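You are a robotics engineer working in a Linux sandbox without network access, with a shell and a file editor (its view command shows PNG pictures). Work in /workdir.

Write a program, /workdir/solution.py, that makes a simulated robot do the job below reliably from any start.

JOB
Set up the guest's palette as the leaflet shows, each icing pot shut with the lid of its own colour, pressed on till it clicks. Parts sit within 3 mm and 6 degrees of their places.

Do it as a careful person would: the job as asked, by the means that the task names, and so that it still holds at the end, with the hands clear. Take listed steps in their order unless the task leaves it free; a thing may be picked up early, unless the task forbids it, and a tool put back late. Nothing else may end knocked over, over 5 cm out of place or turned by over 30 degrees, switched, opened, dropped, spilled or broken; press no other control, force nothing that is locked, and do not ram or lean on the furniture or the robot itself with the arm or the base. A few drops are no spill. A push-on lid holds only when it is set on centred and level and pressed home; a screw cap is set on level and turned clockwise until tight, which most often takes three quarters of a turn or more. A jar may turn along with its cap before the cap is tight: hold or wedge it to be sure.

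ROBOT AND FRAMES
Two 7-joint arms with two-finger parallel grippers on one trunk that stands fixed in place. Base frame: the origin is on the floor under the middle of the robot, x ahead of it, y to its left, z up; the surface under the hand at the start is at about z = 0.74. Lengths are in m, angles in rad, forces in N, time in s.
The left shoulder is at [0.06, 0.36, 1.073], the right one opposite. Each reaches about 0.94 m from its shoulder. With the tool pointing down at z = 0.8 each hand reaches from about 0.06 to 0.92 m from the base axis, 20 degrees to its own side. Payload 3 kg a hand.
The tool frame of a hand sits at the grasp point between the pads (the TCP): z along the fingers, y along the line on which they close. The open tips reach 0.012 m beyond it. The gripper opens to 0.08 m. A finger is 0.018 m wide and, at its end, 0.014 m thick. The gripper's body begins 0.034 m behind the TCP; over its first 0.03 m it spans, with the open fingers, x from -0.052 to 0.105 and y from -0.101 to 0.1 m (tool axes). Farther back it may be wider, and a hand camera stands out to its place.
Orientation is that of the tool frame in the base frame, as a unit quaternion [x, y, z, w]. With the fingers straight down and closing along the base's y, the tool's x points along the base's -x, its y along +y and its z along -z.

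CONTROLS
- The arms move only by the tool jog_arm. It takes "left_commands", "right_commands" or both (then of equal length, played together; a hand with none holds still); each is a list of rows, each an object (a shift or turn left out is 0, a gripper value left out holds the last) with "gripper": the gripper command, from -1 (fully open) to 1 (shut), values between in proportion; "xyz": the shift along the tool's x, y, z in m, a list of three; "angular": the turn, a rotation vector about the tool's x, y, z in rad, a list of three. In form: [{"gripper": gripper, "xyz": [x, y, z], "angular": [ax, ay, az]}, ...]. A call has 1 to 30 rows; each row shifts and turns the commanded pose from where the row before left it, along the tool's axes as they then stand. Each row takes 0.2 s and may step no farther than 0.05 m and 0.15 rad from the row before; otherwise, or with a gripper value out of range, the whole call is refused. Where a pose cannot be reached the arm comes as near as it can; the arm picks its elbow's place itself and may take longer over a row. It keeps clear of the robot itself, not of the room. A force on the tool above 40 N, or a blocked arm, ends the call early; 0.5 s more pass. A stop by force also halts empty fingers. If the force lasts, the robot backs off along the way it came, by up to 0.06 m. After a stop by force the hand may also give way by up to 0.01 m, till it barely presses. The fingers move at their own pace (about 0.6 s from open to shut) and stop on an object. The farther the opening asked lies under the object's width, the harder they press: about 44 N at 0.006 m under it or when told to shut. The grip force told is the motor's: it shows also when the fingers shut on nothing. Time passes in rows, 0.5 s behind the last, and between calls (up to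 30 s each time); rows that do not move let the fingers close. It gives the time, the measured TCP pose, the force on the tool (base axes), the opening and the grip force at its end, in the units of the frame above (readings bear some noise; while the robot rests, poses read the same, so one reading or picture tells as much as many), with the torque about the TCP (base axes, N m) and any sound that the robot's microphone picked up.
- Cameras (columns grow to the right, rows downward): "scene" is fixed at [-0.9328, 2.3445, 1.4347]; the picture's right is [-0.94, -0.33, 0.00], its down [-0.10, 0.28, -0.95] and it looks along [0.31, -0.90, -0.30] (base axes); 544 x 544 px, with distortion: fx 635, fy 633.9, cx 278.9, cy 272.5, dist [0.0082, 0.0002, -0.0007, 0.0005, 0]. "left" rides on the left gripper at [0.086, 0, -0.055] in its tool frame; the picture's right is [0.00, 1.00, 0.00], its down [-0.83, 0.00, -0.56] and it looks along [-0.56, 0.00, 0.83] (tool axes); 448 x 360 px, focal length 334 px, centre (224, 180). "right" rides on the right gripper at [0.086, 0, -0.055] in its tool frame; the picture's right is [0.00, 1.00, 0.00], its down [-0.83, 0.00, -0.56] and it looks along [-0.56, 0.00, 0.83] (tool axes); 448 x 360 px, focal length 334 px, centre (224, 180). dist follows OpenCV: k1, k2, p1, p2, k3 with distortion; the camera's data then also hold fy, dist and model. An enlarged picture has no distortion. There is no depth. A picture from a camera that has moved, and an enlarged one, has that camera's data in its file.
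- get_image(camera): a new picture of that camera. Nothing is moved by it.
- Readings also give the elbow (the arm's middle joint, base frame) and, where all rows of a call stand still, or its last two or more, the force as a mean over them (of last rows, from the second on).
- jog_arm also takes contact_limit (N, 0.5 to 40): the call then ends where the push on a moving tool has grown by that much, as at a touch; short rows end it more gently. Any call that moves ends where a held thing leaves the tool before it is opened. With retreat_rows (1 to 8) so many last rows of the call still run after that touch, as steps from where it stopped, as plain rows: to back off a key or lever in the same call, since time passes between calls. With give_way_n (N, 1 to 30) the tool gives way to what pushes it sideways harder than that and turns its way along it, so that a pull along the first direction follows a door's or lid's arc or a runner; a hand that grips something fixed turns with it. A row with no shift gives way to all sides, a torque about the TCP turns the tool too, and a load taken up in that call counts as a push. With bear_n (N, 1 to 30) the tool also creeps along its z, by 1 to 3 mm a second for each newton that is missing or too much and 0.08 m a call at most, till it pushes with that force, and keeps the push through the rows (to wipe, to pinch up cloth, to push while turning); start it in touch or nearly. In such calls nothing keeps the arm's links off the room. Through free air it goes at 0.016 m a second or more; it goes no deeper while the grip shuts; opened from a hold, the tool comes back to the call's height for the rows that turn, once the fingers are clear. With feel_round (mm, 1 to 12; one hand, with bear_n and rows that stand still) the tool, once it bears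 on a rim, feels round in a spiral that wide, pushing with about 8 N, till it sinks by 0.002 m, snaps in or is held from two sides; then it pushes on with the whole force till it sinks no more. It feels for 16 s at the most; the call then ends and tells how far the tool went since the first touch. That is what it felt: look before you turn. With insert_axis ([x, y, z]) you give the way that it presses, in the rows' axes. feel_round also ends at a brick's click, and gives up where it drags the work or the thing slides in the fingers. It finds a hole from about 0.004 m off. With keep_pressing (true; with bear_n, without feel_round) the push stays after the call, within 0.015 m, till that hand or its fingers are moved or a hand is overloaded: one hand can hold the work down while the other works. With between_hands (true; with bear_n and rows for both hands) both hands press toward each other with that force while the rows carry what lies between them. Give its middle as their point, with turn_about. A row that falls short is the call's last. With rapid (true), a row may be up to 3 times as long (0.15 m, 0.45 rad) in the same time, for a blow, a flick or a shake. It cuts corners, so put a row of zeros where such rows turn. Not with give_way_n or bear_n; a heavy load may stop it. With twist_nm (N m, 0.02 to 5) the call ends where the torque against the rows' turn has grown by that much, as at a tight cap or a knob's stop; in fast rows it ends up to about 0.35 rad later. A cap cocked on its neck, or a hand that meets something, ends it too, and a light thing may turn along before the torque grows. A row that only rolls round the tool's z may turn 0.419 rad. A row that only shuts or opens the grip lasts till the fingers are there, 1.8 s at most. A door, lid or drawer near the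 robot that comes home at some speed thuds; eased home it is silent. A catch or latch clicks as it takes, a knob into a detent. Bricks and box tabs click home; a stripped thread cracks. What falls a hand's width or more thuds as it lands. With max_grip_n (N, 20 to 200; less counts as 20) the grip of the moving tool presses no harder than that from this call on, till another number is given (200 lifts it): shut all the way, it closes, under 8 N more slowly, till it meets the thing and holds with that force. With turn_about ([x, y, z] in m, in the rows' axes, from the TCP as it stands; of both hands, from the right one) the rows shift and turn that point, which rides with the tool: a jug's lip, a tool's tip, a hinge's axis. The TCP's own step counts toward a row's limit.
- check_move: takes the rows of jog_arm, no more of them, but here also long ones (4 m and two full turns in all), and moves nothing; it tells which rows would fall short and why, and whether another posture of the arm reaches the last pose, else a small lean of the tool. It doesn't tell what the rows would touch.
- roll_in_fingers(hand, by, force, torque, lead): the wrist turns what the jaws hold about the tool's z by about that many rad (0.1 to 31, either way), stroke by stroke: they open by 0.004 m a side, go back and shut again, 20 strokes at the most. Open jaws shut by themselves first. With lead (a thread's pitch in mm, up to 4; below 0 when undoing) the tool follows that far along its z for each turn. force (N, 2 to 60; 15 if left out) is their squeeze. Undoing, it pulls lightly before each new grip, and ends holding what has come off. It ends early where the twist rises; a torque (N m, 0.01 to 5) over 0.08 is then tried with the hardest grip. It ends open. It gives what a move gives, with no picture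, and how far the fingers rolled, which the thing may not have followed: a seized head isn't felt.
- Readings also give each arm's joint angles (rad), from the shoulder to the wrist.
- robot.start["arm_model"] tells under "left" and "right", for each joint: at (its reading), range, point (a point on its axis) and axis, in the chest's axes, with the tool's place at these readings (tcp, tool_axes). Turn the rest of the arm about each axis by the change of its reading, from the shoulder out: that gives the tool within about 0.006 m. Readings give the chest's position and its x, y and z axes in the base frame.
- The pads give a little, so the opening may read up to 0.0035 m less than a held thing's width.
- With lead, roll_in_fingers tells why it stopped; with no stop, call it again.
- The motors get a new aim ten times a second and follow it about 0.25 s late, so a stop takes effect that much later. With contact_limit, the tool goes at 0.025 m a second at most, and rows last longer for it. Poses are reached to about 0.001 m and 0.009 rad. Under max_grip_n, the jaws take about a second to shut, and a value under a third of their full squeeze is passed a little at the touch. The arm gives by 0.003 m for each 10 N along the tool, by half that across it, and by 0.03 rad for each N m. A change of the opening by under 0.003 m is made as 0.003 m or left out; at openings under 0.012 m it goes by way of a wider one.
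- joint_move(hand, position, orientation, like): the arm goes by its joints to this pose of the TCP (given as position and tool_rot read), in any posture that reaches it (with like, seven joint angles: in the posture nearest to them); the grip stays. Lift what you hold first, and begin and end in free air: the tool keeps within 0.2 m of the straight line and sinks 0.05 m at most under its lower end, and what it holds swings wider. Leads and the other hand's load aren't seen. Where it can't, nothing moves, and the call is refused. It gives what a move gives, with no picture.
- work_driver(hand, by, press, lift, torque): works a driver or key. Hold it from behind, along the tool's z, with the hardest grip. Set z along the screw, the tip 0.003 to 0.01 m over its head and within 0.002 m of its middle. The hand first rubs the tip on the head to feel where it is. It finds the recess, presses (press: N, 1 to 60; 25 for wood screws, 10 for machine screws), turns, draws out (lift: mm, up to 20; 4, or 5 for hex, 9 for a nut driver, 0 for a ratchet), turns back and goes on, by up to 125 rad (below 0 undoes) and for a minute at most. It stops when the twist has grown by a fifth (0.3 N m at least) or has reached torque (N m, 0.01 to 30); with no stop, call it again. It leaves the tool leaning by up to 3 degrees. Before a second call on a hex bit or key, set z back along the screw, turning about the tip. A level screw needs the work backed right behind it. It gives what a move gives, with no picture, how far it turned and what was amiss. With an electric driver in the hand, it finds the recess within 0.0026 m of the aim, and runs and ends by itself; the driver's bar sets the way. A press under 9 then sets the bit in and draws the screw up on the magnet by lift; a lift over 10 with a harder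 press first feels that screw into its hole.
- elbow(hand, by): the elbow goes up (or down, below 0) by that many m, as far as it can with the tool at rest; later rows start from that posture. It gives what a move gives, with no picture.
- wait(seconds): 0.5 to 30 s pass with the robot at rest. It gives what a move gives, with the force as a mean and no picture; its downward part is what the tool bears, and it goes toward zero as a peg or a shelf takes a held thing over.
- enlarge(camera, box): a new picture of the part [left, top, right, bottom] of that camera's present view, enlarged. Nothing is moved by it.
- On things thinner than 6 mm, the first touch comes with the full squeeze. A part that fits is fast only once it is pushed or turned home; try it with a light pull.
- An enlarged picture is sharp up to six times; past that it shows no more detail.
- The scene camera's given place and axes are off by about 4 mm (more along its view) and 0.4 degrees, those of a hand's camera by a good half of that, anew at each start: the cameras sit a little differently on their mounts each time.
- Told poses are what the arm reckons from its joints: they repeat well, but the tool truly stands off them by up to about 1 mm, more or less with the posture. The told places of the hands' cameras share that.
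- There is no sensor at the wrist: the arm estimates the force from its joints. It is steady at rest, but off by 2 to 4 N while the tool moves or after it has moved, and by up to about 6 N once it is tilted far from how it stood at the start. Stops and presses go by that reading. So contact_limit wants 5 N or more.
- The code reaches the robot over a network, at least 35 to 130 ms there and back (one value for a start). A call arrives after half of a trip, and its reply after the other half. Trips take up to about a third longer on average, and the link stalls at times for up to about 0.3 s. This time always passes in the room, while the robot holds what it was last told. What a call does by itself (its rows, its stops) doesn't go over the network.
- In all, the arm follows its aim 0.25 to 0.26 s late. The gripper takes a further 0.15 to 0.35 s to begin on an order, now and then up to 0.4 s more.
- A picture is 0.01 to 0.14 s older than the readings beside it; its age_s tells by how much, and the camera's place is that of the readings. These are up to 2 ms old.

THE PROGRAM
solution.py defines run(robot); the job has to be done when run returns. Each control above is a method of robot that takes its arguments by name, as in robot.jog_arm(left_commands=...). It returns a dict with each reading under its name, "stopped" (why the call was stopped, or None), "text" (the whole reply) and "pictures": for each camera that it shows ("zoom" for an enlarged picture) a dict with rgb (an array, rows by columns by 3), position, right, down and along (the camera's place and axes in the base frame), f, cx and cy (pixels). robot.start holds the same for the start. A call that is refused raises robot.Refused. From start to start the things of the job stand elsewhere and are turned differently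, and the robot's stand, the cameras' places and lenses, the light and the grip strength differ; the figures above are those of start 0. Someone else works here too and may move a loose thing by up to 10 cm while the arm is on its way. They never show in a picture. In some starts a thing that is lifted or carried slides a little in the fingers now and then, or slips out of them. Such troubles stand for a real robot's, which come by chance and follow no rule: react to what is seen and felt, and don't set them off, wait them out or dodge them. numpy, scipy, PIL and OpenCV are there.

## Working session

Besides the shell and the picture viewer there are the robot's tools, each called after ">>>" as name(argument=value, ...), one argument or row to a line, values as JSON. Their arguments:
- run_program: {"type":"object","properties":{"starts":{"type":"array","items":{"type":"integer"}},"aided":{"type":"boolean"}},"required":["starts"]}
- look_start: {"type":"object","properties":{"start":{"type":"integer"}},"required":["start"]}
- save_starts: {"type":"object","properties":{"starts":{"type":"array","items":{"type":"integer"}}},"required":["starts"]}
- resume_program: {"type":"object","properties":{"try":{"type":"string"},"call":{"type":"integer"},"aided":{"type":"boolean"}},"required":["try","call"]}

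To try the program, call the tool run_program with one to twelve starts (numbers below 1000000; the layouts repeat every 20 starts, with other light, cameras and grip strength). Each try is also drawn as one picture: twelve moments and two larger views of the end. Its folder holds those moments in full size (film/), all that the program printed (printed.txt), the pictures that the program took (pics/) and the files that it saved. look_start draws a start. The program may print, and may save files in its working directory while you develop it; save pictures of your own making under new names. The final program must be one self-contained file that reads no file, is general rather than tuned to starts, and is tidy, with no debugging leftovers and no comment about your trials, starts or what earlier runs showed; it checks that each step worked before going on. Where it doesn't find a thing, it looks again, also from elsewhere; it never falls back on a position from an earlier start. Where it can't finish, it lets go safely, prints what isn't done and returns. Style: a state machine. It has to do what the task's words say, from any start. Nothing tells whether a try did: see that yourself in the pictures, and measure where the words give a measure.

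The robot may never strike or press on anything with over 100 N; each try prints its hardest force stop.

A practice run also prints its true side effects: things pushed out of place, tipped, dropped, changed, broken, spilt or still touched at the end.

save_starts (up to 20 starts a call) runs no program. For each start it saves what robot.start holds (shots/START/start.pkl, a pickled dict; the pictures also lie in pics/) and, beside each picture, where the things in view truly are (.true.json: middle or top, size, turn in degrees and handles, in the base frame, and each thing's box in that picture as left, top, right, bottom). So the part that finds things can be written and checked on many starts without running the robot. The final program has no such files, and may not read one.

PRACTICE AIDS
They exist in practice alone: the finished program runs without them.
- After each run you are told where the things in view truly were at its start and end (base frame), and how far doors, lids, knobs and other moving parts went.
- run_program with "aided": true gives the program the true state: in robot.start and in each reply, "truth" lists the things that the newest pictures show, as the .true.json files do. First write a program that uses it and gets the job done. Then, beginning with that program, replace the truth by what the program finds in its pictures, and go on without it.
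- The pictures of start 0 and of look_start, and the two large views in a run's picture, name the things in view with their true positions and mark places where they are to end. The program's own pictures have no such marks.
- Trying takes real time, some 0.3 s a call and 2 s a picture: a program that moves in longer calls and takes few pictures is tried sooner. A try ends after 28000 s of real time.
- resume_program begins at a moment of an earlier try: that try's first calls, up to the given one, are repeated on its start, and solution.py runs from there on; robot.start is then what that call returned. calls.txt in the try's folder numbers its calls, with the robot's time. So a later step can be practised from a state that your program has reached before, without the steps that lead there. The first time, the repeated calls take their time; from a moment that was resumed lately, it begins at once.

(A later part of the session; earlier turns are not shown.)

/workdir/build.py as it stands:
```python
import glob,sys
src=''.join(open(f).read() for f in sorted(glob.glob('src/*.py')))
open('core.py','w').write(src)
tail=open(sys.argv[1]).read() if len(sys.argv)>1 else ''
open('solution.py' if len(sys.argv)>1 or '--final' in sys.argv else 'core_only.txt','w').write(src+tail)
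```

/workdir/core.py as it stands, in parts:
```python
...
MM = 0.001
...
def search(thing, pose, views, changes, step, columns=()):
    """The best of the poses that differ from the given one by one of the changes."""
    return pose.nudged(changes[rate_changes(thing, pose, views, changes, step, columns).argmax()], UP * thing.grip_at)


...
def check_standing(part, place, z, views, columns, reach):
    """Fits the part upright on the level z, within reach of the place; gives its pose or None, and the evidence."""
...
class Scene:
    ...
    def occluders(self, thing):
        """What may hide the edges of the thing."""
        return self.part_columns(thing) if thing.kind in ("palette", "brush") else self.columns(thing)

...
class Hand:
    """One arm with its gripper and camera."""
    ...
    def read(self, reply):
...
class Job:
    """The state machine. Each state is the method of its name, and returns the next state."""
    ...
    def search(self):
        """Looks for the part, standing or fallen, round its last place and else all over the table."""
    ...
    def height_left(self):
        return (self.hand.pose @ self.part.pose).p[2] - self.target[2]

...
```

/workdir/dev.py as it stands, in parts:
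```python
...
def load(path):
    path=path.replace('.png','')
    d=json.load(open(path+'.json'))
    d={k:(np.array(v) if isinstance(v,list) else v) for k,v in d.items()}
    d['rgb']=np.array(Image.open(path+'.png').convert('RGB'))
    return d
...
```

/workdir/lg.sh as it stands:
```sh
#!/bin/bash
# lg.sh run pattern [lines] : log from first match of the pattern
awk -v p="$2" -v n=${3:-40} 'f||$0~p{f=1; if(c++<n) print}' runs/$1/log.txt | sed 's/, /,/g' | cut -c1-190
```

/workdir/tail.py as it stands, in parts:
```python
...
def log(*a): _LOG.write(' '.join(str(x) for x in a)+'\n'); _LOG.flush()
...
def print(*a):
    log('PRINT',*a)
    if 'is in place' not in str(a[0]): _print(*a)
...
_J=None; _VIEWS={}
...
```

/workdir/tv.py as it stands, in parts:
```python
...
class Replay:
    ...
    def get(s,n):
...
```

View /workdir/runs/018_start7/film.png

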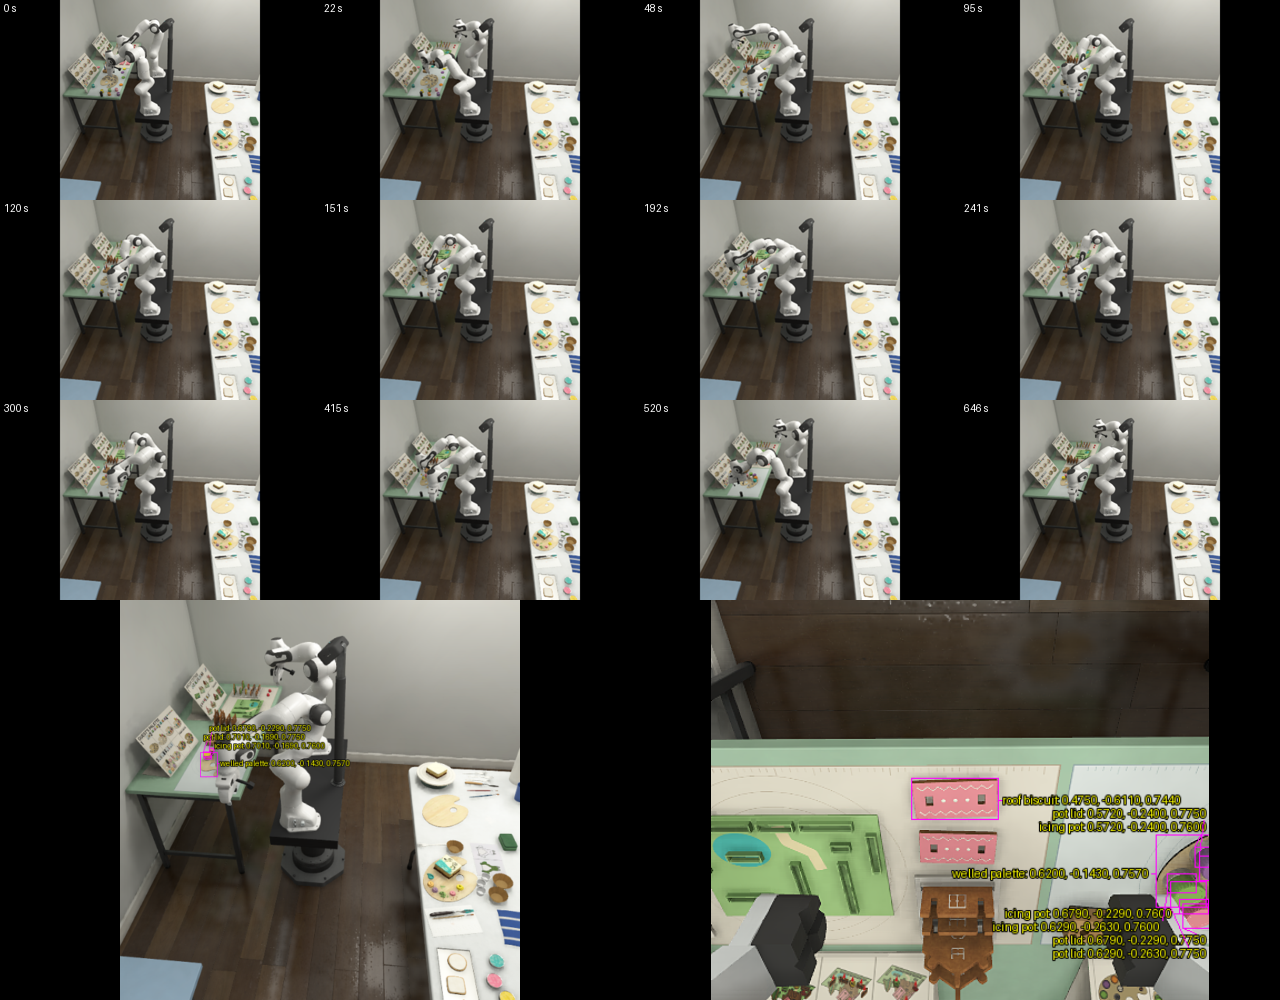

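```bash
cd /workdir && ./lg.sh 018_start13 "plan pink lid" 52; echo; ./lg.sh 018_start12 "plan purple lid" 24
```

```text
[291 391s 523r] plan pink lid right
  plan left cost 1.83 tilt 0 yaw -112 -105 lean 0 0 at [309.6,-210.9,740.0] aside False grip [0.0,0.0,14.3] open 0.013
[294 396s 528r] approach pink lid left
  seen err [0.3,-1.0,0.5] tilt 0.0/0
[297 405s 536r] grasp pink lid left
  hold#301 by [-0.3,-0.7,0.0] w 0.0452 f 30.3 err [-0.9,0.4,-0.5] tilt 0.4/0
[302 410s 543r] carry pink lid left
[303 413s 547r] aim pink lid left
  load#304 kept by [0.0,0.0,0.0] 0.0deg kin err [-0.4,-0.8,0.1] tilt 0.3/1 err [-0.4,-0.8,0.1] tilt 0.3/1
  pal#304 True seatmove [0.6,0.3] sup 0.76/106 err [-0.3,0.1,0.0] tilt 0.0/0 miss [-1.9,-1.2,48.3]
[306 417s 554r] press pink lid left
  left 6.4 F [0.3,2.3,8.4] w 0.0452
[312 422s 562r] missed pink lid left
[313 423s 564r] carry pink lid left
[314 424s 566r] aim pink lid left
  load#315 kept by [0.0,0.0,0.0] 0.0deg kin err [-0.3,-0.2,-0.1] tilt 0.1/0 err [-0.3,-0.2,-0.1] tilt 0.1/0
  pal#315 True seatmove [0.2,-0.6] sup 0.78/107 err [-0.6,-0.1,0.0] tilt 0.0/0 miss [-1.9,-0.9,48.1]
[317 428s 574r] press pink lid left
  left 7.0 F [-1.2,2.7,10.1] w 0.0452
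[323 433s 584r] missed pink lid left
[324 434s 587r] carry pink lid left
[325 435s 589r] aim pink lid left
  load#326 kept by [-0.2,0.0,0.2] 1.8deg kin err [-0.0,-0.1,-0.5] tilt 0.2/1 err [0.0,0.1,-0.3] tilt 1.6/1
  pal#326 True seatmove [0.2,0.3] sup 0.75/105 err [-0.6,0.0,0.0] tilt 0.0/0 miss [-1.8,-1.7,47.9]
[328 439s 596r] press pink lid left
  left 7.4 F [0.6,1.4,9.5] w 0.0452
[334 444s 603r] missed pink lid left
[335 445s 605r] carry pink lid left
[336 446s 607r] aim pink lid left
  load#337 kept by [0.2,0.0,-0.2] -1.8deg kin err [-0.2,0.0,0.4] tilt 0.2/1 err [-0.2,-0.2,0.2] tilt 1.9/1
  pal#337 True seatmove [-0.1,-0.2] sup 0.75/104 err [-0.2,0.1,0.0] tilt 0.0/0 miss [-1.0,-2.1,48.4]
[339 450s 614r] press pink lid left
  left 7.4 F [0.5,1.8,9.6] w 0.0452
[344 454s 620r] missed pink lid left
[345 455s 622r] carry pink lid left
[346 456s 624r] aim pink lid left
  load#347 kept by [0.0,0.0,0.0] 0.0deg kin err [0.0,-0.3,0.2] tilt 0.4/0 err [0.0,-0.3,0.2] tilt 0.4/0
  pal#347 True seatmove [-0.1,0.0] sup 0.77/106 err [-0.7,-0.1,0.0] tilt 0.0/0 miss [-1.7,-2.1,48.4]
[349 460s 631r] press pink lid left
  HEARD 360 snap
  left -0.4 F [-3.1,6.9,19.3] w 0.0452
[360 469s 647r] release pink lid left
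[362 473s 652r] verify pink lid left
  pal#363 True seatmove [-0.6,0.4] sup 0.72/116 err [-0.1,0.3,0.0] tilt 0.0/0 
PRINT The pink lid is in place.
[363 473s 653r] next_part pink lid left
[363 473s 653r] plan yellow lid left
  plan right cost 6.97 tilt 24 yaw 38 37 lean 0 0 at [308.9,-297.7,740.0] aside False grip [3.3,0.0,16.9] open 0.013
[366 478s 657r] approach yellow lid right
  seen err [-1.4,-0.3,0.5] tilt 0.0/0
[368 484s 661r] grasp yellow lid right
  hold#372 by [0.7,0.1,-0.0] w 0.0452 f 31.0 err [-1.0,0.3,-0.5] tilt 0.1/0

[221 310s 430r] plan purple lid right
  plan right cost 0.54 tilt 0 yaw 75 123 lean 0 0 at [313.8,-134.6,740.0] aside False grip [0.0,0.0,14.3] open 0.013
[222 310s 431r] approach purple lid right
  seen err [0.0,-0.3,0.5] tilt 0.0/0
[224 313s 435r] grasp purple lid right
  hold#228 by [0.6,-0.3,0.0] w 0.0454 f 35.1 err [0.3,0.3,-0.5] tilt 0.1/0
[229 318s 441r] carry purple lid right
[230 322s 446r] aim purple lid right
  load#231 kept by [0.0,0.0,0.0] 0.0deg kin err [-0.8,0.0,-0.6] tilt 0.2/0 err [-0.8,0.0,-0.6] tilt 0.2/0
  pal#231 True seatmove [-0.0,-0.1] sup 0.81/120 err [-0.3,-0.0,0.0] tilt 0.0/0 miss [-0.2,-0.7,47.6]
[233 326s 453r] press purple lid right
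  left 5.2 F [-1.6,1.1,9.9] w 0.0454
[239 331s 461r] missed purple lid right
[240 332s 463r] carry purple lid right
[241 333s 465r] aim purple lid right
  load#242 kept by [0.0,0.0,0.2] -2.7deg kin err [-0.9,-0.2,-0.4] tilt 0.4/3 err [-0.9,-0.2,-0.2] tilt 2.6/3
  pal#242 True seatmove [0.2,-0.3] sup 0.82/120 err [-0.4,-0.1,0.0] tilt 0.0/0 miss [-0.6,-0.4,48.0]
[244 337s 473r] press purple lid right
  HEARD 254 snap
  left 0.0 F [-3.1,-1.2,20.4] w 0.0454
[254 345s 488r] release purple lid right
[256 348s 492r] verify purple lid right
  pal#257 True seatmove [0.1,0.3] sup 0.76/152 err [-0.3,0.1,0.0] tilt 0.0/0 
PRINT The purple lid is in place.
```

```bash
cd /workdir && cat tv.py && cat > t_pot.py <<'E'
from tv import *
import sys,re
for run in sys.argv[1:]:
    R=Replay(run); L=open(f'runs/{run}/log.txt').read().split('\n')
    for i,l in enumerate(L):
        m=re.search(r'\] aim (\w+) lid',l)
        if m:
            n=int(re.search(r'load#(\d+)',L[i+1]).group(1))
            v,sc,p=R.get(n)
            pot=sc.parts['pot',p.colour]
            pose,ev=check_standing(pot,pot.pose.p[:2],pot.pose.p[2],[v],sc.occluders(pot),2*MM)
            nxt=' '.join(L[i+3:i+7])
            print(run[4:],p,n,v.hand.side,None if pose is None else np.round((pose.p-pot.pose.p)[:2]*1e3,1),round(ev),'MISS' if 'missed' in nxt else '')
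E
python t_pot.py 018_start13 018_start12 018_start4 018_start7
```

```text
import subprocess; subprocess.run(['python','build.py'])
from dev import *
import core as C
from core import *
np.set_printoptions(precision=2,suppress=True,linewidth=170)
NOM=Pose([0.086,0,-0.055],Rotation.from_matrix(np.array([[0,1,0],[-0.8264,0,-0.5632],[-0.5632,0,0.8264]]).T).as_matrix())
class H:
    def __init__(s,side,start=None):
        s.side=side; s.opening=.08; s.told_mount=NOM
        if start is not None:
            t=Pose(start[side+'_position'],Rotation.from_quat(start[side+'_tool_rot']).as_matrix())
            s.told_mount=t.inverse()@camera_pose(start['pictures'][side])
        s.mount=s.told_mount
import pickle,os
def hands(s):
    st=pickle.load(open(f'shots/{s%20}/start.pkl','rb'))
    return {k:H(k,st) for k in ('left','right')}
def survey(s):
    h=hands(s); return h,[View(load(f),h['left' if 'left' in f else 'right']) for f in sorted(glob.glob(f'sv/{s}/*.png'))[3:]]
def draw(view,items,k=2,window=1.5e-3,columns=()):
    im=dots(view.rgb,[],k=k)
    for thing,pose in items:
        for l in outlines(thing,pose,[view],columns):
            px,f=l.find(window); dots(None,px[f],(0,255,0),k,im); dots(None,l.at[f],(255,0,0),k,im); dots(None,l.at[~f],(0,0,255),k,im)
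    return im
class Replay:
    def __init__(s,run):
        s.dir=glob.glob(f'runs/{run}*')[0]; s.V=pickle.load(open(s.dir+'/views.pkl','rb')); s.F=dict(zip(s.V,sorted((f for f in glob.glob(s.dir+'/pics/*.png') if not f.split('/')[-1].startswith('000_') and 'zoom' not in f),key=lambda f:int(f.split('/')[-1].split('_')[0]))))
    def get(s,n):
        d=s.V[n]; h=H(d['side']); h.told_mount=Pose(*d['told']); h.mount=Pose(*d['mount']); h.opening=d['opening']; h.pose=Pose(*d['pose'])
        f=s.F[n]; v=View(load(f),h); v.n=n; v.truth=d['truth']
        sc=Scene()
        if d['pal']: sc.set_palette(Pose(*d['pal']))
        sc.block=d['block']
        if os.path.exists(s.dir+'/clutter.npy'): sc.clutter=cKDTree(np.load(s.dir+'/clutter.npy'))
        for k,(p,holder,seated) in d['parts'].items():
            q=sc.parts[k]; q.pose=p and Pose(*p); q.holder=h if holder else None; q.seated=seated
        sc.palette.filled={q.colour for q in sc.parts.values() if q.seated}
        return v,sc,d['part'] and sc.parts[d['part']]
def gray(m,k=2,scale=150): return cv2.resize(np.dstack([np.clip(m*scale,0,255).astype(np.uint8)]*3),None,fx=k,fy=k)
def drops(run):
    R=Replay(run); D=pickle.load(open(R.dir+'/drops.pkl','rb'))
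    return R,[d for d in D if d['true']]
def crop(im,v,p,half=70,k=1):
    u,w=(v.project(np.array([p]))[0]*k).astype(int); im=np.pad(im,((half*k,)*2,(half*k,)*2,(0,0)),mode='constant')
    u=np.clip(u,0,im.shape[1]-2*half*k); w=np.clip(w,0,im.shape[0]-2*half*k)
    return im[w:w+2*half*k,u:u+2*half*k]
start13 teal lid 176 right [-0.5 -1.1] 49 
start13 orange lid 229 right [ 0.1 -0.3] 54 
start13 purple lid 253 right [-0.7  0.6] 47 
start13 green lid 277 right None 0 
start13 pink lid 304 left [ 0.3 -0.2] 45 MISS
start13 pink lid 315 left [ 0.8 -0.3] 41 MISS
start13 pink lid 326 left [-0.7  0. ] 43 MISS
start13 pink lid 337 left [-0.1  0.3] 46 MISS
start13 pink lid 347 left [0.2 0.4] 48 
start13 yellow lid 375 right None 0 
start12 teal lid 181 right None 0 
start12 orange lid 207 right [0.1 0.5] 49 
start12 purple lid 231 right [ 0.4 -0.5] 43 MISS
start12 purple lid 242 right [ 0.2 -1.2] 44 
start12 green lid 267 right [0.  0.5] 49 
start12 pink lid 291 right None 0 
start12 yellow lid 319 left [0.7 0.4] 51 
start4 teal lid 177 right [-0.8 -1. ] 45 
start4 orange lid 202 right [ 0.1 -0.1] 51 
start4 purple lid 226 right [-0.1  0.8] 45 
start4 green lid 250 right None 0 
start4 pink lid 274 right [-0.1  0.3] 45 
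start4 yellow lid 299 right [-0.2 -0. ] 50 
start7 teal lid 197 right [-0.2 -0.7] 41 
start7 orange lid 222 right [0.5 1.4] 45 
start7 purple lid 246 right [-0.   0.3] 43 
start7 green lid 270 right [0.2 0.3] 47 
start7 pink lid 295 right [0.1 0.3] 52 
start7 yellow lid 320 right [-0.5  0.4] 50 
```

```bash
cd /workdir && cat >> tail.py <<'E'
_rise=Hand.rise
def _rise2(self,height,**kw):
    r=_rise(self,height,**kw)
    if self.load and self.load.kind=='lid' and -.003<height<0: _PR.append((round(_J.height_left()*1e3,1),float(self.force[2])))
    return r
Hand.rise=_rise2
_PR=[]; _press=Job.press
def _press2(self):
    _PR[:]=[(round(self.height_left()*1e3,1),float(self.hand.force[2]))]; r=_press(self); log('  prof',r.name,' '.join(f'{a}:{b:.0f}' for a,b in _PR)); return r
Job.press=_press2
E
python build.py tail.py && python -c "import solution"
```

```text
(no output)
```

>>> run_program(
  starts=[8,9,14,15,16,17,18,19,20,21,22,23],
  aided=true,
)

```text
start 8: the program ran to its end; ended at 842 s after 545 calls; force stops 0; side effects: none; picture: runs/019_start8/film.png
truly, at the start (base frame, m): welled palette middle [0.61, -0.087, 0.757], turned -96.0 degrees; icing pot middle [0.501, 0.198, 0.757], turned 87.0 degrees; icing pot middle [0.416, 0.14, 0.757], turned 95.0 degrees; icing pot middle [0.797, 0.132, 0.757], turned 163.0 degrees; icing pot middle [0.422, -0.065, 0.757], turned 60.0 degrees; icing pot middle [0.427, 0.069, 0.757], turned -152.0 degrees; icing pot middle [0.377, -0.132, 0.757], turned 172.0 degrees; sprinkle shaker middle [0.568, 0.13, 0.77], turned -40.0 degrees; sprinkle shaker middle [0.696, 0.174, 0.77], turned -173.0 degrees; round brush middle [0.612, -0.306, 0.813], turned -93.0 degrees; flat brush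 middle [0.609, -0.358, 0.806], turned -93.0 degrees; pot lid middle [0.509, -0.405, 0.745], turned 79.0 degrees; pot lid middle [0.499, -0.297, 0.745], turned 160.0 degrees; pot lid middle [0.706, -0.311, 0.745], turned -132.0 degrees; pot lid middle [0.415, -0.221, 0.745], turned 41.0 degrees; pot lid middle [0.409, -0.413, 0.745], turned -98.0 degrees
truly, at the end (base frame, m): welled palette middle [0.615, -0.084, 0.757], turned -96.0 degrees; icing pot middle [0.692, -0.119, 0.76], turned 69.0 degrees; icing pot middle [0.662, -0.176, 0.76], turned 86.0 degrees; icing pot middle [0.609, -0.205, 0.76], turned 164.0 degrees; icing pot middle [0.556, -0.175, 0.76], turned 47.0 degrees; sprinkle shaker middle [0.627, -0.126, 0.773], turned -39.0 degrees; sprinkle shaker middle [0.584, -0.094, 0.773], turned -164.0 degrees; pot lid middle [0.692, -0.119, 0.775], turned 80.0 degrees; pot lid middle [0.662, -0.176, 0.775], turned 159.0 degrees; pot lid middle [0.609, -0.205, 0.775], turned -94.0 degrees; pot lid middle [0.556, -0.175, 0.775], turned -10.0 degrees; pot lid middle [0.533, -0.118, 0.775], turned -51.0 degrees; roof biscuit middle [0.425, -0.561, 0.744], turned -88.0 degrees; roof biscuit middle [0.512, -0.559, 0.744], turned -92.0 degrees; wall biscuit middle [0.587, -0.56, 0.778], turned -90.0 degrees
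The yellow pot has slipped out of the fingers.
The palette is set up.

start 9: the program ran to its end; ended at 562 s after 400 calls; force stops 0; side effects: none; picture: runs/019_start9/film.png
truly, at the start (base frame, m): welled palette middle [0.472, -0.163, 0.757], turned -90.0 degrees; icing pot middle [0.483, 0.047, 0.757], turned -118.0 degrees; icing pot middle [0.396, 0.079, 0.757], turned 63.0 degrees; icing pot middle [0.595, 0.057, 0.757], turned -154.0 degrees; icing pot middle [0.322, 0.083, 0.757], turned -105.0 degrees; icing pot middle [0.313, 0.018, 0.757], turned 170.0 degrees; icing pot middle [0.645, -0.205, 0.757], turned -172.0 degrees; sprinkle shaker middle [0.688, 0.163, 0.77], turned -153.0 degrees; round brush middle [0.575, -0.359, 0.813], turned -90.0 degrees; flat brush middle [0.575, -0.411, 0.806], turned -90.0 degrees; pot lid middle [0.385, -0.394, 0.745], turned 64.0 degrees; pot lid middle [0.492, -0.399, 0.745], turned -68.0 degrees; pot lid middle [0.506, -0.489, 0.745], turned -79.0 degrees; pot lid middle [0.758, -0.416, 0.745], turned 119.0 degrees; wall biscuit middle [0.487, -0.61, 0.778], turned -90.0 degrees; brush block middle [0.575, -0.385, 0.756], turned -90.0 degrees
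truly, at the end (base frame, m): welled palette middle [0.473, -0.162, 0.757], turned -90.0 degrees; icing pot middle [0.554, -0.188, 0.76], turned -117.0 degrees; icing pot middle [0.532, -0.248, 0.76], turned 56.0 degrees; icing pot middle [0.482, -0.282, 0.76], turned -155.0 degrees; icing pot middle [0.425, -0.26, 0.76], turned -135.0 degrees; sprinkle shaker middle [0.49, -0.202, 0.773], turned -145.0 degrees; sprinkle shaker middle [0.444, -0.176, 0.773], turned -139.0 degrees; round brush middle [0.41, -0.085, 0.812], turned -83.0 degrees; flat brush middle [0.439, -0.045, 0.806], turned 91.0 degrees; pot lid middle [0.554, -0.188, 0.775], turned 65.0 degrees; pot lid middle [0.532, -0.248, 0.775], turned 161.0 degrees; pot lid middle [0.482, -0.282, 0.775], turned -38.0 degrees; pot lid middle [0.425, -0.26, 0.775], turned -26.0 degrees; pot lid middle [0.395, -0.205, 0.775], turned -123.0 degrees; pot lid middle [0.391, -0.142, 0.775], turned 81.0 degrees; roof biscuit middle [0.325, -0.611, 0.744], turned -88.0 degrees
The palette is set up.

start 14: the program ran to its end; ended at 694 s after 472 calls; force stops 0; side effects: none; picture: runs/019_start14/film.png
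truly, at the start (base frame, m): welled palette middle [0.52, 0.005, 0.757], turned -90.0 degrees; icing pot middle [0.453, 0.276, 0.757], turned -127.0 degrees; icing pot middle [0.347, 0.159, 0.757], turned 174.0 degrees; icing pot middle [0.433, 0.208, 0.757], turned -179.0 degrees; icing pot middle [0.373, 0.27, 0.757], turned 1.0 degrees; icing pot middle [0.652, 0.286, 0.757], turned 171.0 degrees; icing pot middle [0.594, 0.196, 0.757], turned -81.0 degrees; sprinkle shaker middle [0.592, 0.27, 0.77], turned 166.0 degrees; sprinkle shaker middle [0.517, 0.269, 0.77], turned -96.0 degrees; round brush middle [0.611, -0.195, 0.813], turned -88.0 degrees; flat brush middle [0.612, -0.247, 0.806], turned -88.0 degrees; pot lid middle [0.371, -0.19, 0.745], turned -99.0 degrees; pot lid middle [0.427, -0.326, 0.745], turned 20.0 degrees; pot lid middle [0.356, -0.074, 0.745], turned -116.0 degrees; pot lid middle [0.719, -0.275, 0.745], turned -88.0 degrees; pot lid middle [0.341, 0.048, 0.745], turned -113.0 degrees
truly, at the end (base frame, m): welled palette middle [0.522, 0.006, 0.757], turned -89.0 degrees; icing pot middle [0.58, -0.078, 0.76], turned -168.0 degrees; icing pot middle [0.531, -0.114, 0.76], turned -177.0 degrees; icing pot middle [0.474, -0.092, 0.76], turned 4.0 degrees; icing pot middle [0.444, -0.037, 0.76], turned 170.0 degrees; icing pot middle [0.44, 0.026, 0.76], turned -80.0 degrees; sprinkle shaker middle [0.539, -0.033, 0.773], turned 166.0 degrees; sprinkle shaker middle [0.492, -0.007, 0.773], turned -88.0 degrees; round brush middle [0.458, 0.083, 0.812], turned -87.0 degrees; flat brush middle [0.487, 0.123, 0.806], turned -89.0 degrees; pot lid middle [0.603, -0.019, 0.775], turned -98.0 degrees; pot lid middle [0.58, -0.078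, 0.775], turned 30.0 degrees; pot lid middle [0.531, -0.114, 0.775], turned -145.0 degrees; pot lid middle [0.474, -0.092, 0.775], turned -116.0 degrees; pot lid middle [0.444, -0.037, 0.775], turned -151.0 degrees; pot lid middle [0.44, 0.026, 0.775], turned -88.0 degrees
The green pot is not between the fingers as it should be.
The red brush is no longer seen in its place.
The palette is set up.

start 15: the program ran to its end; ended at 581 s after 422 calls; force stops 0; side effects: none; picture: runs/019_start15/film.png
truly, at the start (base frame, m): welled palette middle [0.52, 0.005, 0.757], turned -90.0 degrees; icing pot middle [0.379, 0.199, 0.757], turned -70.0 degrees; icing pot middle [0.349, 0.089, 0.757], turned -97.0 degrees; icing pot middle [0.677, 0.121, 0.757], turned 147.0 degrees; icing pot middle [0.399, 0.285, 0.757], turned -104.0 degrees; icing pot middle [0.495, 0.244, 0.757], turned 157.0 degrees; icing pot middle [0.582, 0.275, 0.757], turned 79.0 degrees; sprinkle shaker middle [0.58, 0.215, 0.77], turned -9.0 degrees; sprinkle shaker middle [0.662, 0.204, 0.77], turned -166.0 degrees; round brush middle [0.637, -0.192, 0.813], turned -83.0 degrees; flat brush middle [0.643, -0.243, 0.806], turned -83.0 degrees; pot lid middle [0.414, -0.3, 0.745], turned 108.0 degrees; pot lid middle [0.509, -0.281, 0.745], turned -149.0 degrees; pot lid middle [0.73, -0.218, 0.745], turned -112.0 degrees; pot lid middle [0.365, -0.01, 0.745], turned 100.0 degrees; pot lid middle [0.4, -0.204, 0.745], turned 46.0 degrees
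truly, at the end (base frame, m): welled palette middle [0.521, 0.003, 0.757], turned -90.0 degrees; icing pot middle [0.601, -0.024, 0.76], turned -70.0 degrees; icing pot middle [0.579, -0.083, 0.76], turned -112.0 degrees; icing pot middle [0.529, -0.117, 0.76], turned 124.0 degrees; icing pot middle [0.472, -0.095, 0.76], turned -104.0 degrees; icing pot middle [0.438, 0.023, 0.76], turned 79.0 degrees; sprinkle shaker middle [0.538, -0.037, 0.773], turned -9.0 degrees; sprinkle shaker middle [0.491, -0.011, 0.773], turned -152.0 degrees; round brush middle [0.458, 0.081, 0.812], turned -83.0 degrees; flat brush middle [0.488, 0.12, 0.806], turned 90.0 degrees; pot lid middle [0.601, -0.024, 0.775], turned 108.0 degrees; pot lid middle [0.579, -0.083, 0.775], turned -150.0 degrees; pot lid middle [0.529, -0.117, 0.775], turned -143.0 degrees; pot lid middle [0.472, -0.095, 0.775], turned 70.0 degrees; pot lid middle [0.442, -0.04, 0.775], turned 45.0 degrees; pot lid middle [0.438, 0.023, 0.775], turned 180.0 degrees
The palette is set up.

start 16: the program ran to its end; ended at 585 s after 422 calls; force stops 0; side effects: none; picture: runs/019_start16/film.png
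truly, at the start (base frame, m): welled palette middle [0.641, -0.007, 0.757], turned -91.0 degrees; icing pot middle [0.597, 0.287, 0.757], turned -155.0 degrees; icing pot middle [0.487, 0.23, 0.757], turned 29.0 degrees; icing pot middle [0.665, 0.218, 0.757], turned 27.0 degrees; icing pot middle [0.431, 0.071, 0.757], turned -142.0 degrees; icing pot middle [0.789, 0.217, 0.757], turned -53.0 degrees; icing pot middle [0.892, 0.206, 0.757], turned -133.0 degrees; sprinkle shaker middle [0.459, 0.169, 0.77], turned -77.0 degrees; sprinkle shaker middle [0.575, 0.202, 0.77], turned 65.0 degrees; round brush middle [0.71, -0.215, 0.813], turned -91.0 degrees; flat brush middle [0.708, -0.267, 0.806], turned -91.0 degrees; pot lid middle [0.467, -0.254, 0.745], turned -41.0 degrees; pot lid middle [0.586, -0.222, 0.745], turned -95.0 degrees; pot lid middle [0.708, -0.342, 0.745], turned -26.0 degrees; pot lid middle [0.628, -0.344, 0.745], turned 75.0 degrees; pot lid middle [0.476, -0.01, 0.745], turned -90.0 degrees
truly, at the end (base frame, m): welled palette middle [0.641, -0.003, 0.757], turned -90.0 degrees; icing pot middle [0.722, -0.03, 0.76], turned -155.0 degrees; icing pot middle [0.699, -0.09, 0.76], turned 29.0 degrees; icing pot middle [0.649, -0.124, 0.76], turned 28.0 degrees; icing pot middle [0.593, -0.101, 0.76], turned -142.0 degrees; icing pot middle [0.564, -0.046, 0.76], turned -53.0 degrees; sprinkle shaker middle [0.658, -0.043, 0.773], turned -77.0 degrees; sprinkle shaker middle [0.612, -0.018, 0.773], turned 79.0 degrees; round brush middle [0.579, 0.074, 0.812], turned -92.0 degrees; flat brush middle [0.609, 0.113, 0.806], turned -90.0 degrees; pot lid middle [0.722, -0.03, 0.775], turned -41.0 degrees; pot lid middle [0.699, -0.09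, 0.775], turned -96.0 degrees; pot lid middle [0.649, -0.124, 0.775], turned 42.0 degrees; pot lid middle [0.593, -0.101, 0.775], turned 135.0 degrees; pot lid middle [0.564, -0.046, 0.775], turned -105.0 degrees; pot lid middle [0.559, 0.017, 0.775], turned -153.0 degrees
The palette is set up.

start 17: the program ran to its end; ended at 568 s after 419 calls; force stops 0; side effects: none; picture: runs/019_start17/film.png
truly, at the start (base frame, m): welled palette middle [0.52, 0.055, 0.757], turned -90.0 degrees; icing pot middle [0.354, 0.164, 0.757], turned -139.0 degrees; icing pot middle [0.672, 0.082, 0.757], turned 7.0 degrees; icing pot middle [0.514, 0.257, 0.757], turned 77.0 degrees; icing pot middle [0.437, 0.269, 0.757], turned 94.0 degrees; icing pot middle [0.345, 0.076, 0.757], turned -23.0 degrees; icing pot middle [0.447, 0.342, 0.757], turned 94.0 degrees; sprinkle shaker middle [0.623, 0.318, 0.77], turned -63.0 degrees; sprinkle shaker middle [0.717, 0.318, 0.77], turned -89.0 degrees; round brush middle [0.63, -0.138, 0.813], turned -90.0 degrees; flat brush middle [0.63, -0.19, 0.806], turned -90.0 degrees; pot lid middle [0.539, -0.166, 0.745], turned 21.0 degrees; pot lid middle [0.671, -0.296, 0.745], turned -66.0 degrees; pot lid middle [0.574, -0.277, 0.745], turned -130.0 degrees; pot lid middle [0.382, -0.158, 0.745], turned 56.0 degrees; pot lid middle [0.385, -0.29, 0.745], turned -179.0 degrees
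truly, at the end (base frame, m): welled palette middle [0.521, 0.053, 0.757], turned -90.0 degrees; icing pot middle [0.602, 0.027, 0.76], turned -137.0 degrees; icing pot middle [0.58, -0.032, 0.76], turned 8.0 degrees; icing pot middle [0.53, -0.067, 0.76], turned 70.0 degrees; icing pot middle [0.474, -0.045, 0.76], turned 96.0 degrees; icing pot middle [0.444, 0.01, 0.76], turned -44.0 degrees; icing pot middle [0.439, 0.073, 0.76], turned 95.0 degrees; sprinkle shaker middle [0.539, 0.013, 0.773], turned -63.0 degrees; sprinkle shaker middle [0.492, 0.039, 0.773], turned -89.0 degrees; round brush middle [0.458, 0.13, 0.812], turned -90.0 degrees; flat brush middle [0.488, 0.17, 0.806], turned -89.0 degrees; pot lid middle [0.602, 0.027, 0.775], turned 20.0 degrees; pot lid middle [0.58, -0.032, 0.775], turned -78.0 degrees; pot lid middle [0.53, -0.067, 0.775], turned -73.0 degrees; pot lid middle [0.474, -0.045, 0.775], turned -85.0 degrees; pot lid middle [0.444, 0.01, 0.775], turned 63.0 degrees
The blue brush is no longer seen in its place.
The palette is set up.

start 18: the program ran to its end; ended at 603 s after 432 calls; force stops 0; side effects: none; picture: runs/019_start18/film.png
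truly, at the start (base frame, m): welled palette middle [0.47, -0.094, 0.757], turned -90.0 degrees; icing pot middle [0.273, 0.144, 0.757], turned -118.0 degrees; icing pot middle [0.412, 0.106, 0.757], turned 78.0 degrees; icing pot middle [0.444, 0.19, 0.757], turned -65.0 degrees; icing pot middle [0.313, -0.009, 0.757], turned -89.0 degrees; icing pot middle [0.628, -0.113, 0.757], turned 153.0 degrees; icing pot middle [0.575, 0.112, 0.757], turned 153.0 degrees; sprinkle shaker middle [0.577, 0.218, 0.77], turned 118.0 degrees; sprinkle shaker middle [0.652, 0.157, 0.77], turned -172.0 degrees; round brush middle [0.575, -0.322, 0.813], turned -109.0 degrees; flat brush middle [0.558, -0.372, 0.806], turned -109.0 degrees; pot lid middle [0.327, -0.43, 0.745], turned 44.0 degrees; pot lid middle [0.446, -0.32, 0.745], turned 97.0 degrees; pot lid middle [0.306, -0.093, 0.745], turned 177.0 degrees; pot lid middle [0.415, -0.42, 0.745], turned 9.0 degrees; pot lid middle [0.359, -0.305, 0.745], turned 68.0 degrees
truly, at the end (base frame, m): welled palette middle [0.473, -0.096, 0.757], turned -90.0 degrees; icing pot middle [0.553, -0.123, 0.76], turned -125.0 degrees; icing pot middle [0.531, -0.182, 0.76], turned 78.0 degrees; icing pot middle [0.481, -0.217, 0.76], turned -66.0 degrees; icing pot middle [0.424, -0.193, 0.76], turned -112.0 degrees; sprinkle shaker middle [0.49, -0.136, 0.773], turned 117.0 degrees; sprinkle shaker middle [0.444, -0.11, 0.773], turned -157.0 degrees; flat brush middle [0.44, 0.02, 0.806], turned -89.0 degrees; pot lid middle [0.553, -0.123, 0.775], turned 81.0 degrees; pot lid middle [0.531, -0.182, 0.775], turned 97.0 degrees; pot lid middle [0.481, -0.217, 0.775], turned 169.0 degrees; pot lid middle [0.424, -0.193,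 0.775], turned -7.0 degrees; pot lid middle [0.395, -0.139, 0.775], turned 83.0 degrees; pot lid middle [0.391, -0.075, 0.775], turned -175.0 degrees; roof biscuit middle [0.325, -0.561, 0.744], turned -88.0 degrees; roof biscuit middle [0.412, -0.559, 0.744], turned -92.0 degrees
The palette is set up.

start 19: the program ran to its end; ended at 564 s after 426 calls; force stops 0; side effects: none; picture: runs/019_start19/film.png
truly, at the start (base frame, m): welled palette middle [0.62, 0.055, 0.757], turned -90.0 degrees; icing pot middle [0.603, 0.332, 0.757], turned 110.0 degrees; icing pot middle [0.446, 0.066, 0.757], turned 26.0 degrees; icing pot middle [0.769, 0.284, 0.757], turned 144.0 degrees; icing pot middle [0.439, 0.368, 0.757], turned -167.0 degrees; icing pot middle [0.788, 0.099, 0.757], turned -122.0 degrees; icing pot middle [0.453, 0.173, 0.757], turned 49.0 degrees; sprinkle shaker middle [0.465, 0.251, 0.77], turned -60.0 degrees; sprinkle shaker middle [0.687, 0.285, 0.77], turned -152.0 degrees; round brush middle [0.723, -0.2, 0.813], turned -84.0 degrees; flat brush middle [0.729, -0.252, 0.806], turned -84.0 degrees; pot lid middle [0.452, -0.296, 0.745], turned -3.0 degrees; pot lid middle [0.848, -0.23, 0.745], turned 116.0 degrees; pot lid middle [0.484, -0.155, 0.745], turned 124.0 degrees; pot lid middle [0.547, -0.257, 0.745], turned 113.0 degrees; pot lid middle [0.568, -0.173, 0.745], turned 40.0 degrees
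truly, at the end (base frame, m): welled palette middle [0.622, 0.054, 0.757], turned -91.0 degrees; icing pot middle [0.701, 0.027, 0.76], turned 116.0 degrees; icing pot middle [0.68, -0.032, 0.76], turned 40.0 degrees; icing pot middle [0.63, -0.066, 0.76], turned 144.0 degrees; icing pot middle [0.573, -0.043, 0.76], turned -175.0 degrees; sprinkle shaker middle [0.639, 0.015, 0.773], turned -61.0 degrees; sprinkle shaker middle [0.592, 0.041, 0.773], turned -145.0 degrees; round brush middle [0.56, 0.132, 0.812], turned -83.0 degrees; flat brush middle [0.591, 0.171, 0.806], turned 90.0 degrees; pot lid middle [0.701, 0.027, 0.775], turned 1.0 degrees; pot lid middle [0.68, -0.032, 0.775], turned 115.0 degrees; pot lid middle [0.63, -0.066, 0.775], turned 116.0 degrees; pot lid middle [0.573, -0.043, 0.775], turned 83.0 degrees; pot lid middle [0.545, 0.012, 0.775], turned 39.0 degrees; roof biscuit middle [0.475, -0.411, 0.744], turned -88.0 degrees
The palette is set up.

start 20: the program ran to its end; ended at 608 s after 429 calls; force stops 0; side effects: none; picture: runs/019_start20/film.png
truly, at the start (base frame, m): welled palette middle [0.52, -0.045, 0.757], turned -90.0 degrees; icing pot middle [0.436, 0.236, 0.757], turned -123.0 degrees; icing pot middle [0.355, 0.088, 0.757], turned 142.0 degrees; icing pot middle [0.595, 0.231, 0.757], turned 158.0 degrees; icing pot middle [0.345, 0.249, 0.757], turned -151.0 degrees; icing pot middle [0.738, 0.234, 0.757], turned -167.0 degrees; icing pot middle [0.489, 0.148, 0.757], turned -167.0 degrees; sprinkle shaker middle [0.613, 0.162, 0.77], turned -140.0 degrees; sprinkle shaker middle [0.684, 0.153, 0.77], turned 131.0 degrees; round brush middle [0.615, -0.291, 0.813], turned -69.0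 degrees; flat brush middle [0.633, -0.339, 0.806], turned -69.0 degrees; pot lid middle [0.52, -0.319, 0.745], turned -86.0 degrees; pot lid middle [0.463, -0.237, 0.745], turned 91.0 degrees; pot lid middle [0.361, -0.123, 0.745], turned -67.0 degrees; brush block middle [0.624, -0.315, 0.756], turned -69.0 degrees; gable biscuit middle [0.621, -0.51, 0.807], turned -90.0 degrees
truly, at the end (base frame, m): welled palette middle [0.52, -0.045, 0.757], turned -90.0 degrees; icing pot middle [0.6, -0.071, 0.76], turned -124.0 degrees; icing pot middle [0.579, -0.131, 0.76], turned 125.0 degrees; icing pot middle [0.528, -0.165, 0.76], turned 146.0 degrees; icing pot middle [0.472, -0.142, 0.76], turned 172.0 degrees; icing pot middle [0.438, -0.024, 0.76], turned -168.0 degrees; sprinkle shaker middle [0.537, -0.085, 0.773], turned -140.0 degrees; sprinkle shaker middle [0.491, -0.059, 0.773], turned 147.0 degrees; round brush middle [0.458, 0.033, 0.812], turned -61.0 degrees; flat brush middle [0.487, 0.072, 0.806], turned 90.0 degrees; pot lid middle [0.6, -0.071, 0.775], turned 130.0 degrees; pot lid middle [0.579, -0.131, 0.775], turned -87.0 degrees; pot lid middle [0.528, -0.165, 0.775], turned 67.0 degrees; pot lid middle [0.472, -0.142, 0.775], turned -46.0 degrees; pot lid middle [0.443, -0.087, 0.775], turned -27.0 degrees; pot lid middle [0.438, -0.024, 0.775], turned -60.0 degrees
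The orange lid is not between the fingers as it should be.
The palette is set up.

start 21: the program ran to its end; ended at 576 s after 401 calls; force stops 0; side effects: none; picture: runs/019_start21/film.png
truly, at the start (base frame, m): welled palette middle [0.52, 0.055, 0.757], turned -90.0 degrees; icing pot middle [0.413, 0.268, 0.757], turned 172.0 degrees; icing pot middle [0.729, 0.317, 0.757], turned -165.0 degrees; icing pot middle [0.61, 0.279, 0.757], turned 105.0 degrees; icing pot middle [0.336, 0.334, 0.757], turned 22.0 degrees; icing pot middle [0.525, 0.263, 0.757], turned 96.0 degrees; icing pot middle [0.351, 0.248, 0.757], turned 171.0 degrees; sprinkle shaker middle [0.629, 0.347, 0.77], turned -71.0 degrees; sprinkle shaker middle [0.475, 0.346, 0.77], turned -72.0 degrees; round brush middle [0.593, -0.144, 0.813], turned -95.0 degrees; flat brush middle [0.589, -0.196, 0.806], turned -95.0 degrees; pot lid middle [0.349, -0.203, 0.745], turned 110.0 degrees; pot lid middle [0.354, 0.014, 0.745], turned 49.0 degrees; pot lid middle [0.425, -0.145, 0.745], turned 80.0 degrees; pot lid middle [0.504, -0.255, 0.745], turned 64.0 degrees; pot lid middle [0.426, -0.292, 0.745], turned 62.0 degrees
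truly, at the end (base frame, m): welled palette middle [0.521, 0.056, 0.757], turned -90.0 degrees; icing pot middle [0.602, 0.031, 0.76], turned 150.0 degrees; icing pot middle [0.581, -0.029, 0.76], turned -148.0 degrees; icing pot middle [0.53, -0.064, 0.76], turned 105.0 degrees; icing pot middle [0.474, -0.041, 0.76], turned -8.0 degrees; icing pot middle [0.439, 0.077, 0.76], turned 171.0 degrees; sprinkle shaker middle [0.539, 0.017, 0.773], turned -71.0 degrees; sprinkle shaker middle [0.492, 0.043, 0.773], turned -71.0 degrees; round brush middle [0.459, 0.134, 0.812], turned -101.0 degrees; flat brush middle [0.488, 0.173, 0.806], turned -89.0 degrees; pot lid middle [0.602, 0.031, 0.775], turned 111.0 degrees; pot lid middle [0.581, -0.029, 0.775], turned 50.0 degrees; pot lid middle [0.53, -0.064, 0.775], turned 50.0 degrees; pot lid middle [0.474, -0.041, 0.775], turned 124.0 degrees; pot lid middle [0.444, 0.013, 0.775], turned 93.0 degrees; pot lid middle [0.439, 0.077, 0.775], turned 71.0 degrees
The palette is set up.

start 22: the program ran to its end; ended at 584 s after 403 calls; force stops 0; side effects: none; picture: runs/019_start22/film.png
truly, at the start (base frame, m): welled palette middle [0.47, 0.005, 0.757], turned -90.0 degrees; icing pot middle [0.416, 0.273, 0.757], turned -106.0 degrees; icing pot middle [0.45, 0.203, 0.757], turned 136.0 degrees; icing pot middle [0.561, 0.219, 0.757], turned -62.0 degrees; icing pot middle [0.33, 0.276, 0.757], turned -100.0 degrees; icing pot middle [0.278, 0.14, 0.757], turned 1.0 degrees; icing pot middle [0.544, 0.292, 0.757], turned 137.0 degrees; sprinkle shaker middle [0.639, 0.103, 0.77], turned 26.0 degrees; sprinkle shaker middle [0.291, 0.208, 0.77], turned -63.0 degrees; round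 brush middle [0.628, -0.136, 0.813], turned -87.0 degrees; flat brush middle [0.631, -0.188, 0.806], turned -87.0 degrees; pot lid middle [0.524, -0.241, 0.745], turned -131.0 degrees; pot lid middle [0.412, -0.234, 0.745], turned 107.0 degrees; brush block middle [0.63, -0.162, 0.756], turned -87.0 degrees; leaflet middle [0.803, 0.087, 0.873], turned -92.0 degrees; gable biscuit middle [0.571, -0.46, 0.807], turned -90.0 degrees
truly, at the end (base frame, m): welled palette middle [0.471, 0.004, 0.757], turned -90.0 degrees; icing pot middle [0.552, -0.022, 0.76], turned -106.0 degrees; icing pot middle [0.53, -0.082, 0.76], turned 135.0 degrees; icing pot middle [0.48, -0.117, 0.76], turned -62.0 degrees; icing pot middle [0.424, -0.095, 0.76], turned -99.0 degrees; icing pot middle [0.389, 0.024, 0.76], turned 130.0 degrees; sprinkle shaker middle [0.488, -0.036, 0.773], turned -18.0 degrees; sprinkle shaker middle [0.442, -0.011, 0.773], turned -123.0 degrees; round brush middle [0.408, 0.081, 0.812], turned -87.0 degrees; flat brush middle [0.438, 0.12, 0.806], turned -89.0 degrees; pot lid middle [0.552, -0.022, 0.775], turned -52.0 degrees; pot lid middle [0.53, -0.082, 0.775], turned -146.0 degrees; pot lid middle [0.48, -0.117, 0.775], turned 99.0 degrees; pot lid middle [0.424, -0.095, 0.775], turned 60.0 degrees; pot lid middle [0.393, -0.04, 0.775], turned 85.0 degrees; pot lid middle [0.389, 0.024, 0.775], turned 111.0 degrees
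The palette is set up.

start 23: the program ran to its end; ended at 639 s after 433 calls; force stops 0; side effects: none; picture: runs/019_start23/film.png
truly, at the start (base frame, m): welled palette middle [0.585, -0.008, 0.757], turned 3.0 degrees; icing pot middle [0.724, 0.189, 0.757], turned -139.0 degrees; icing pot middle [0.369, -0.011, 0.757], turned 176.0 degrees; icing pot middle [0.574, 0.291, 0.757], turned 37.0 degrees; icing pot middle [0.43, 0.23, 0.757], turned 97.0 degrees; icing pot middle [0.418, 0.166, 0.757], turned 99.0 degrees; icing pot middle [0.648, 0.177, 0.757], turned -179.0 degrees; sprinkle shaker middle [0.585, 0.188, 0.77], turned 171.0 degrees; sprinkle shaker middle [0.734, 0.299, 0.77], turned -124.0 degrees; round brush middle [0.671, -0.211, 0.813], turned -92.0 degrees; flat brush middle [0.669, -0.263, 0.806], turned -92.0 degrees; pot lid middle [0.453, -0.181, 0.745], turned 90.0 degrees; pot lid middle [0.489, -0.274, 0.745], turned 14.0 degrees; pot lid middle [0.54, -0.176, 0.745], turned -84.0 degrees; pot lid middle [0.588, -0.288, 0.745], turned -63.0 degrees; pot lid middle [0.716, -0.339, 0.745], turned -5.0 degrees
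truly, at the end (base frame, m): welled palette middle [0.589, -0.004, 0.757], turned 3.0 degrees; icing pot middle [0.611, 0.077, 0.76], turned -146.0 degrees; icing pot middle [0.672, 0.059, 0.76], turned 179.0 degrees; icing pot middle [0.709, 0.01, 0.76], turned 33.0 degrees; icing pot middle [0.688, -0.047, 0.76], turned 89.0 degrees; icing pot middle [0.635, -0.079, 0.76], turned 98.0 degrees; icing pot middle [0.573, -0.088, 0.76], turned 176.0 degrees; sprinkle shaker middle [0.627, 0.016, 0.773], turned 113.0 degrees; sprinkle shaker middle [0.604, -0.033, 0.773], turned -166.0 degrees; round brush middle [0.514, -0.07, 0.812], turned -93.0 degrees; flat brush middle [0.474, -0.043, 0.806], turned -177.0 degrees; pot lid middle [0.611, 0.077, 0.775], turned 82.0 degrees; pot lid middle [0.672, 0.059, 0.775], turned -5.0 degrees; pot lid middle [0.709, 0.01, 0.775], turned -20.0 degrees; pot lid middle [0.688, -0.047, 0.775], turned -63.0 degrees; pot lid middle [0.635, -0.079, 0.775], turned 141.0 degrees
The black shaker has slipped out of the fingers.
The palette is set up.
```

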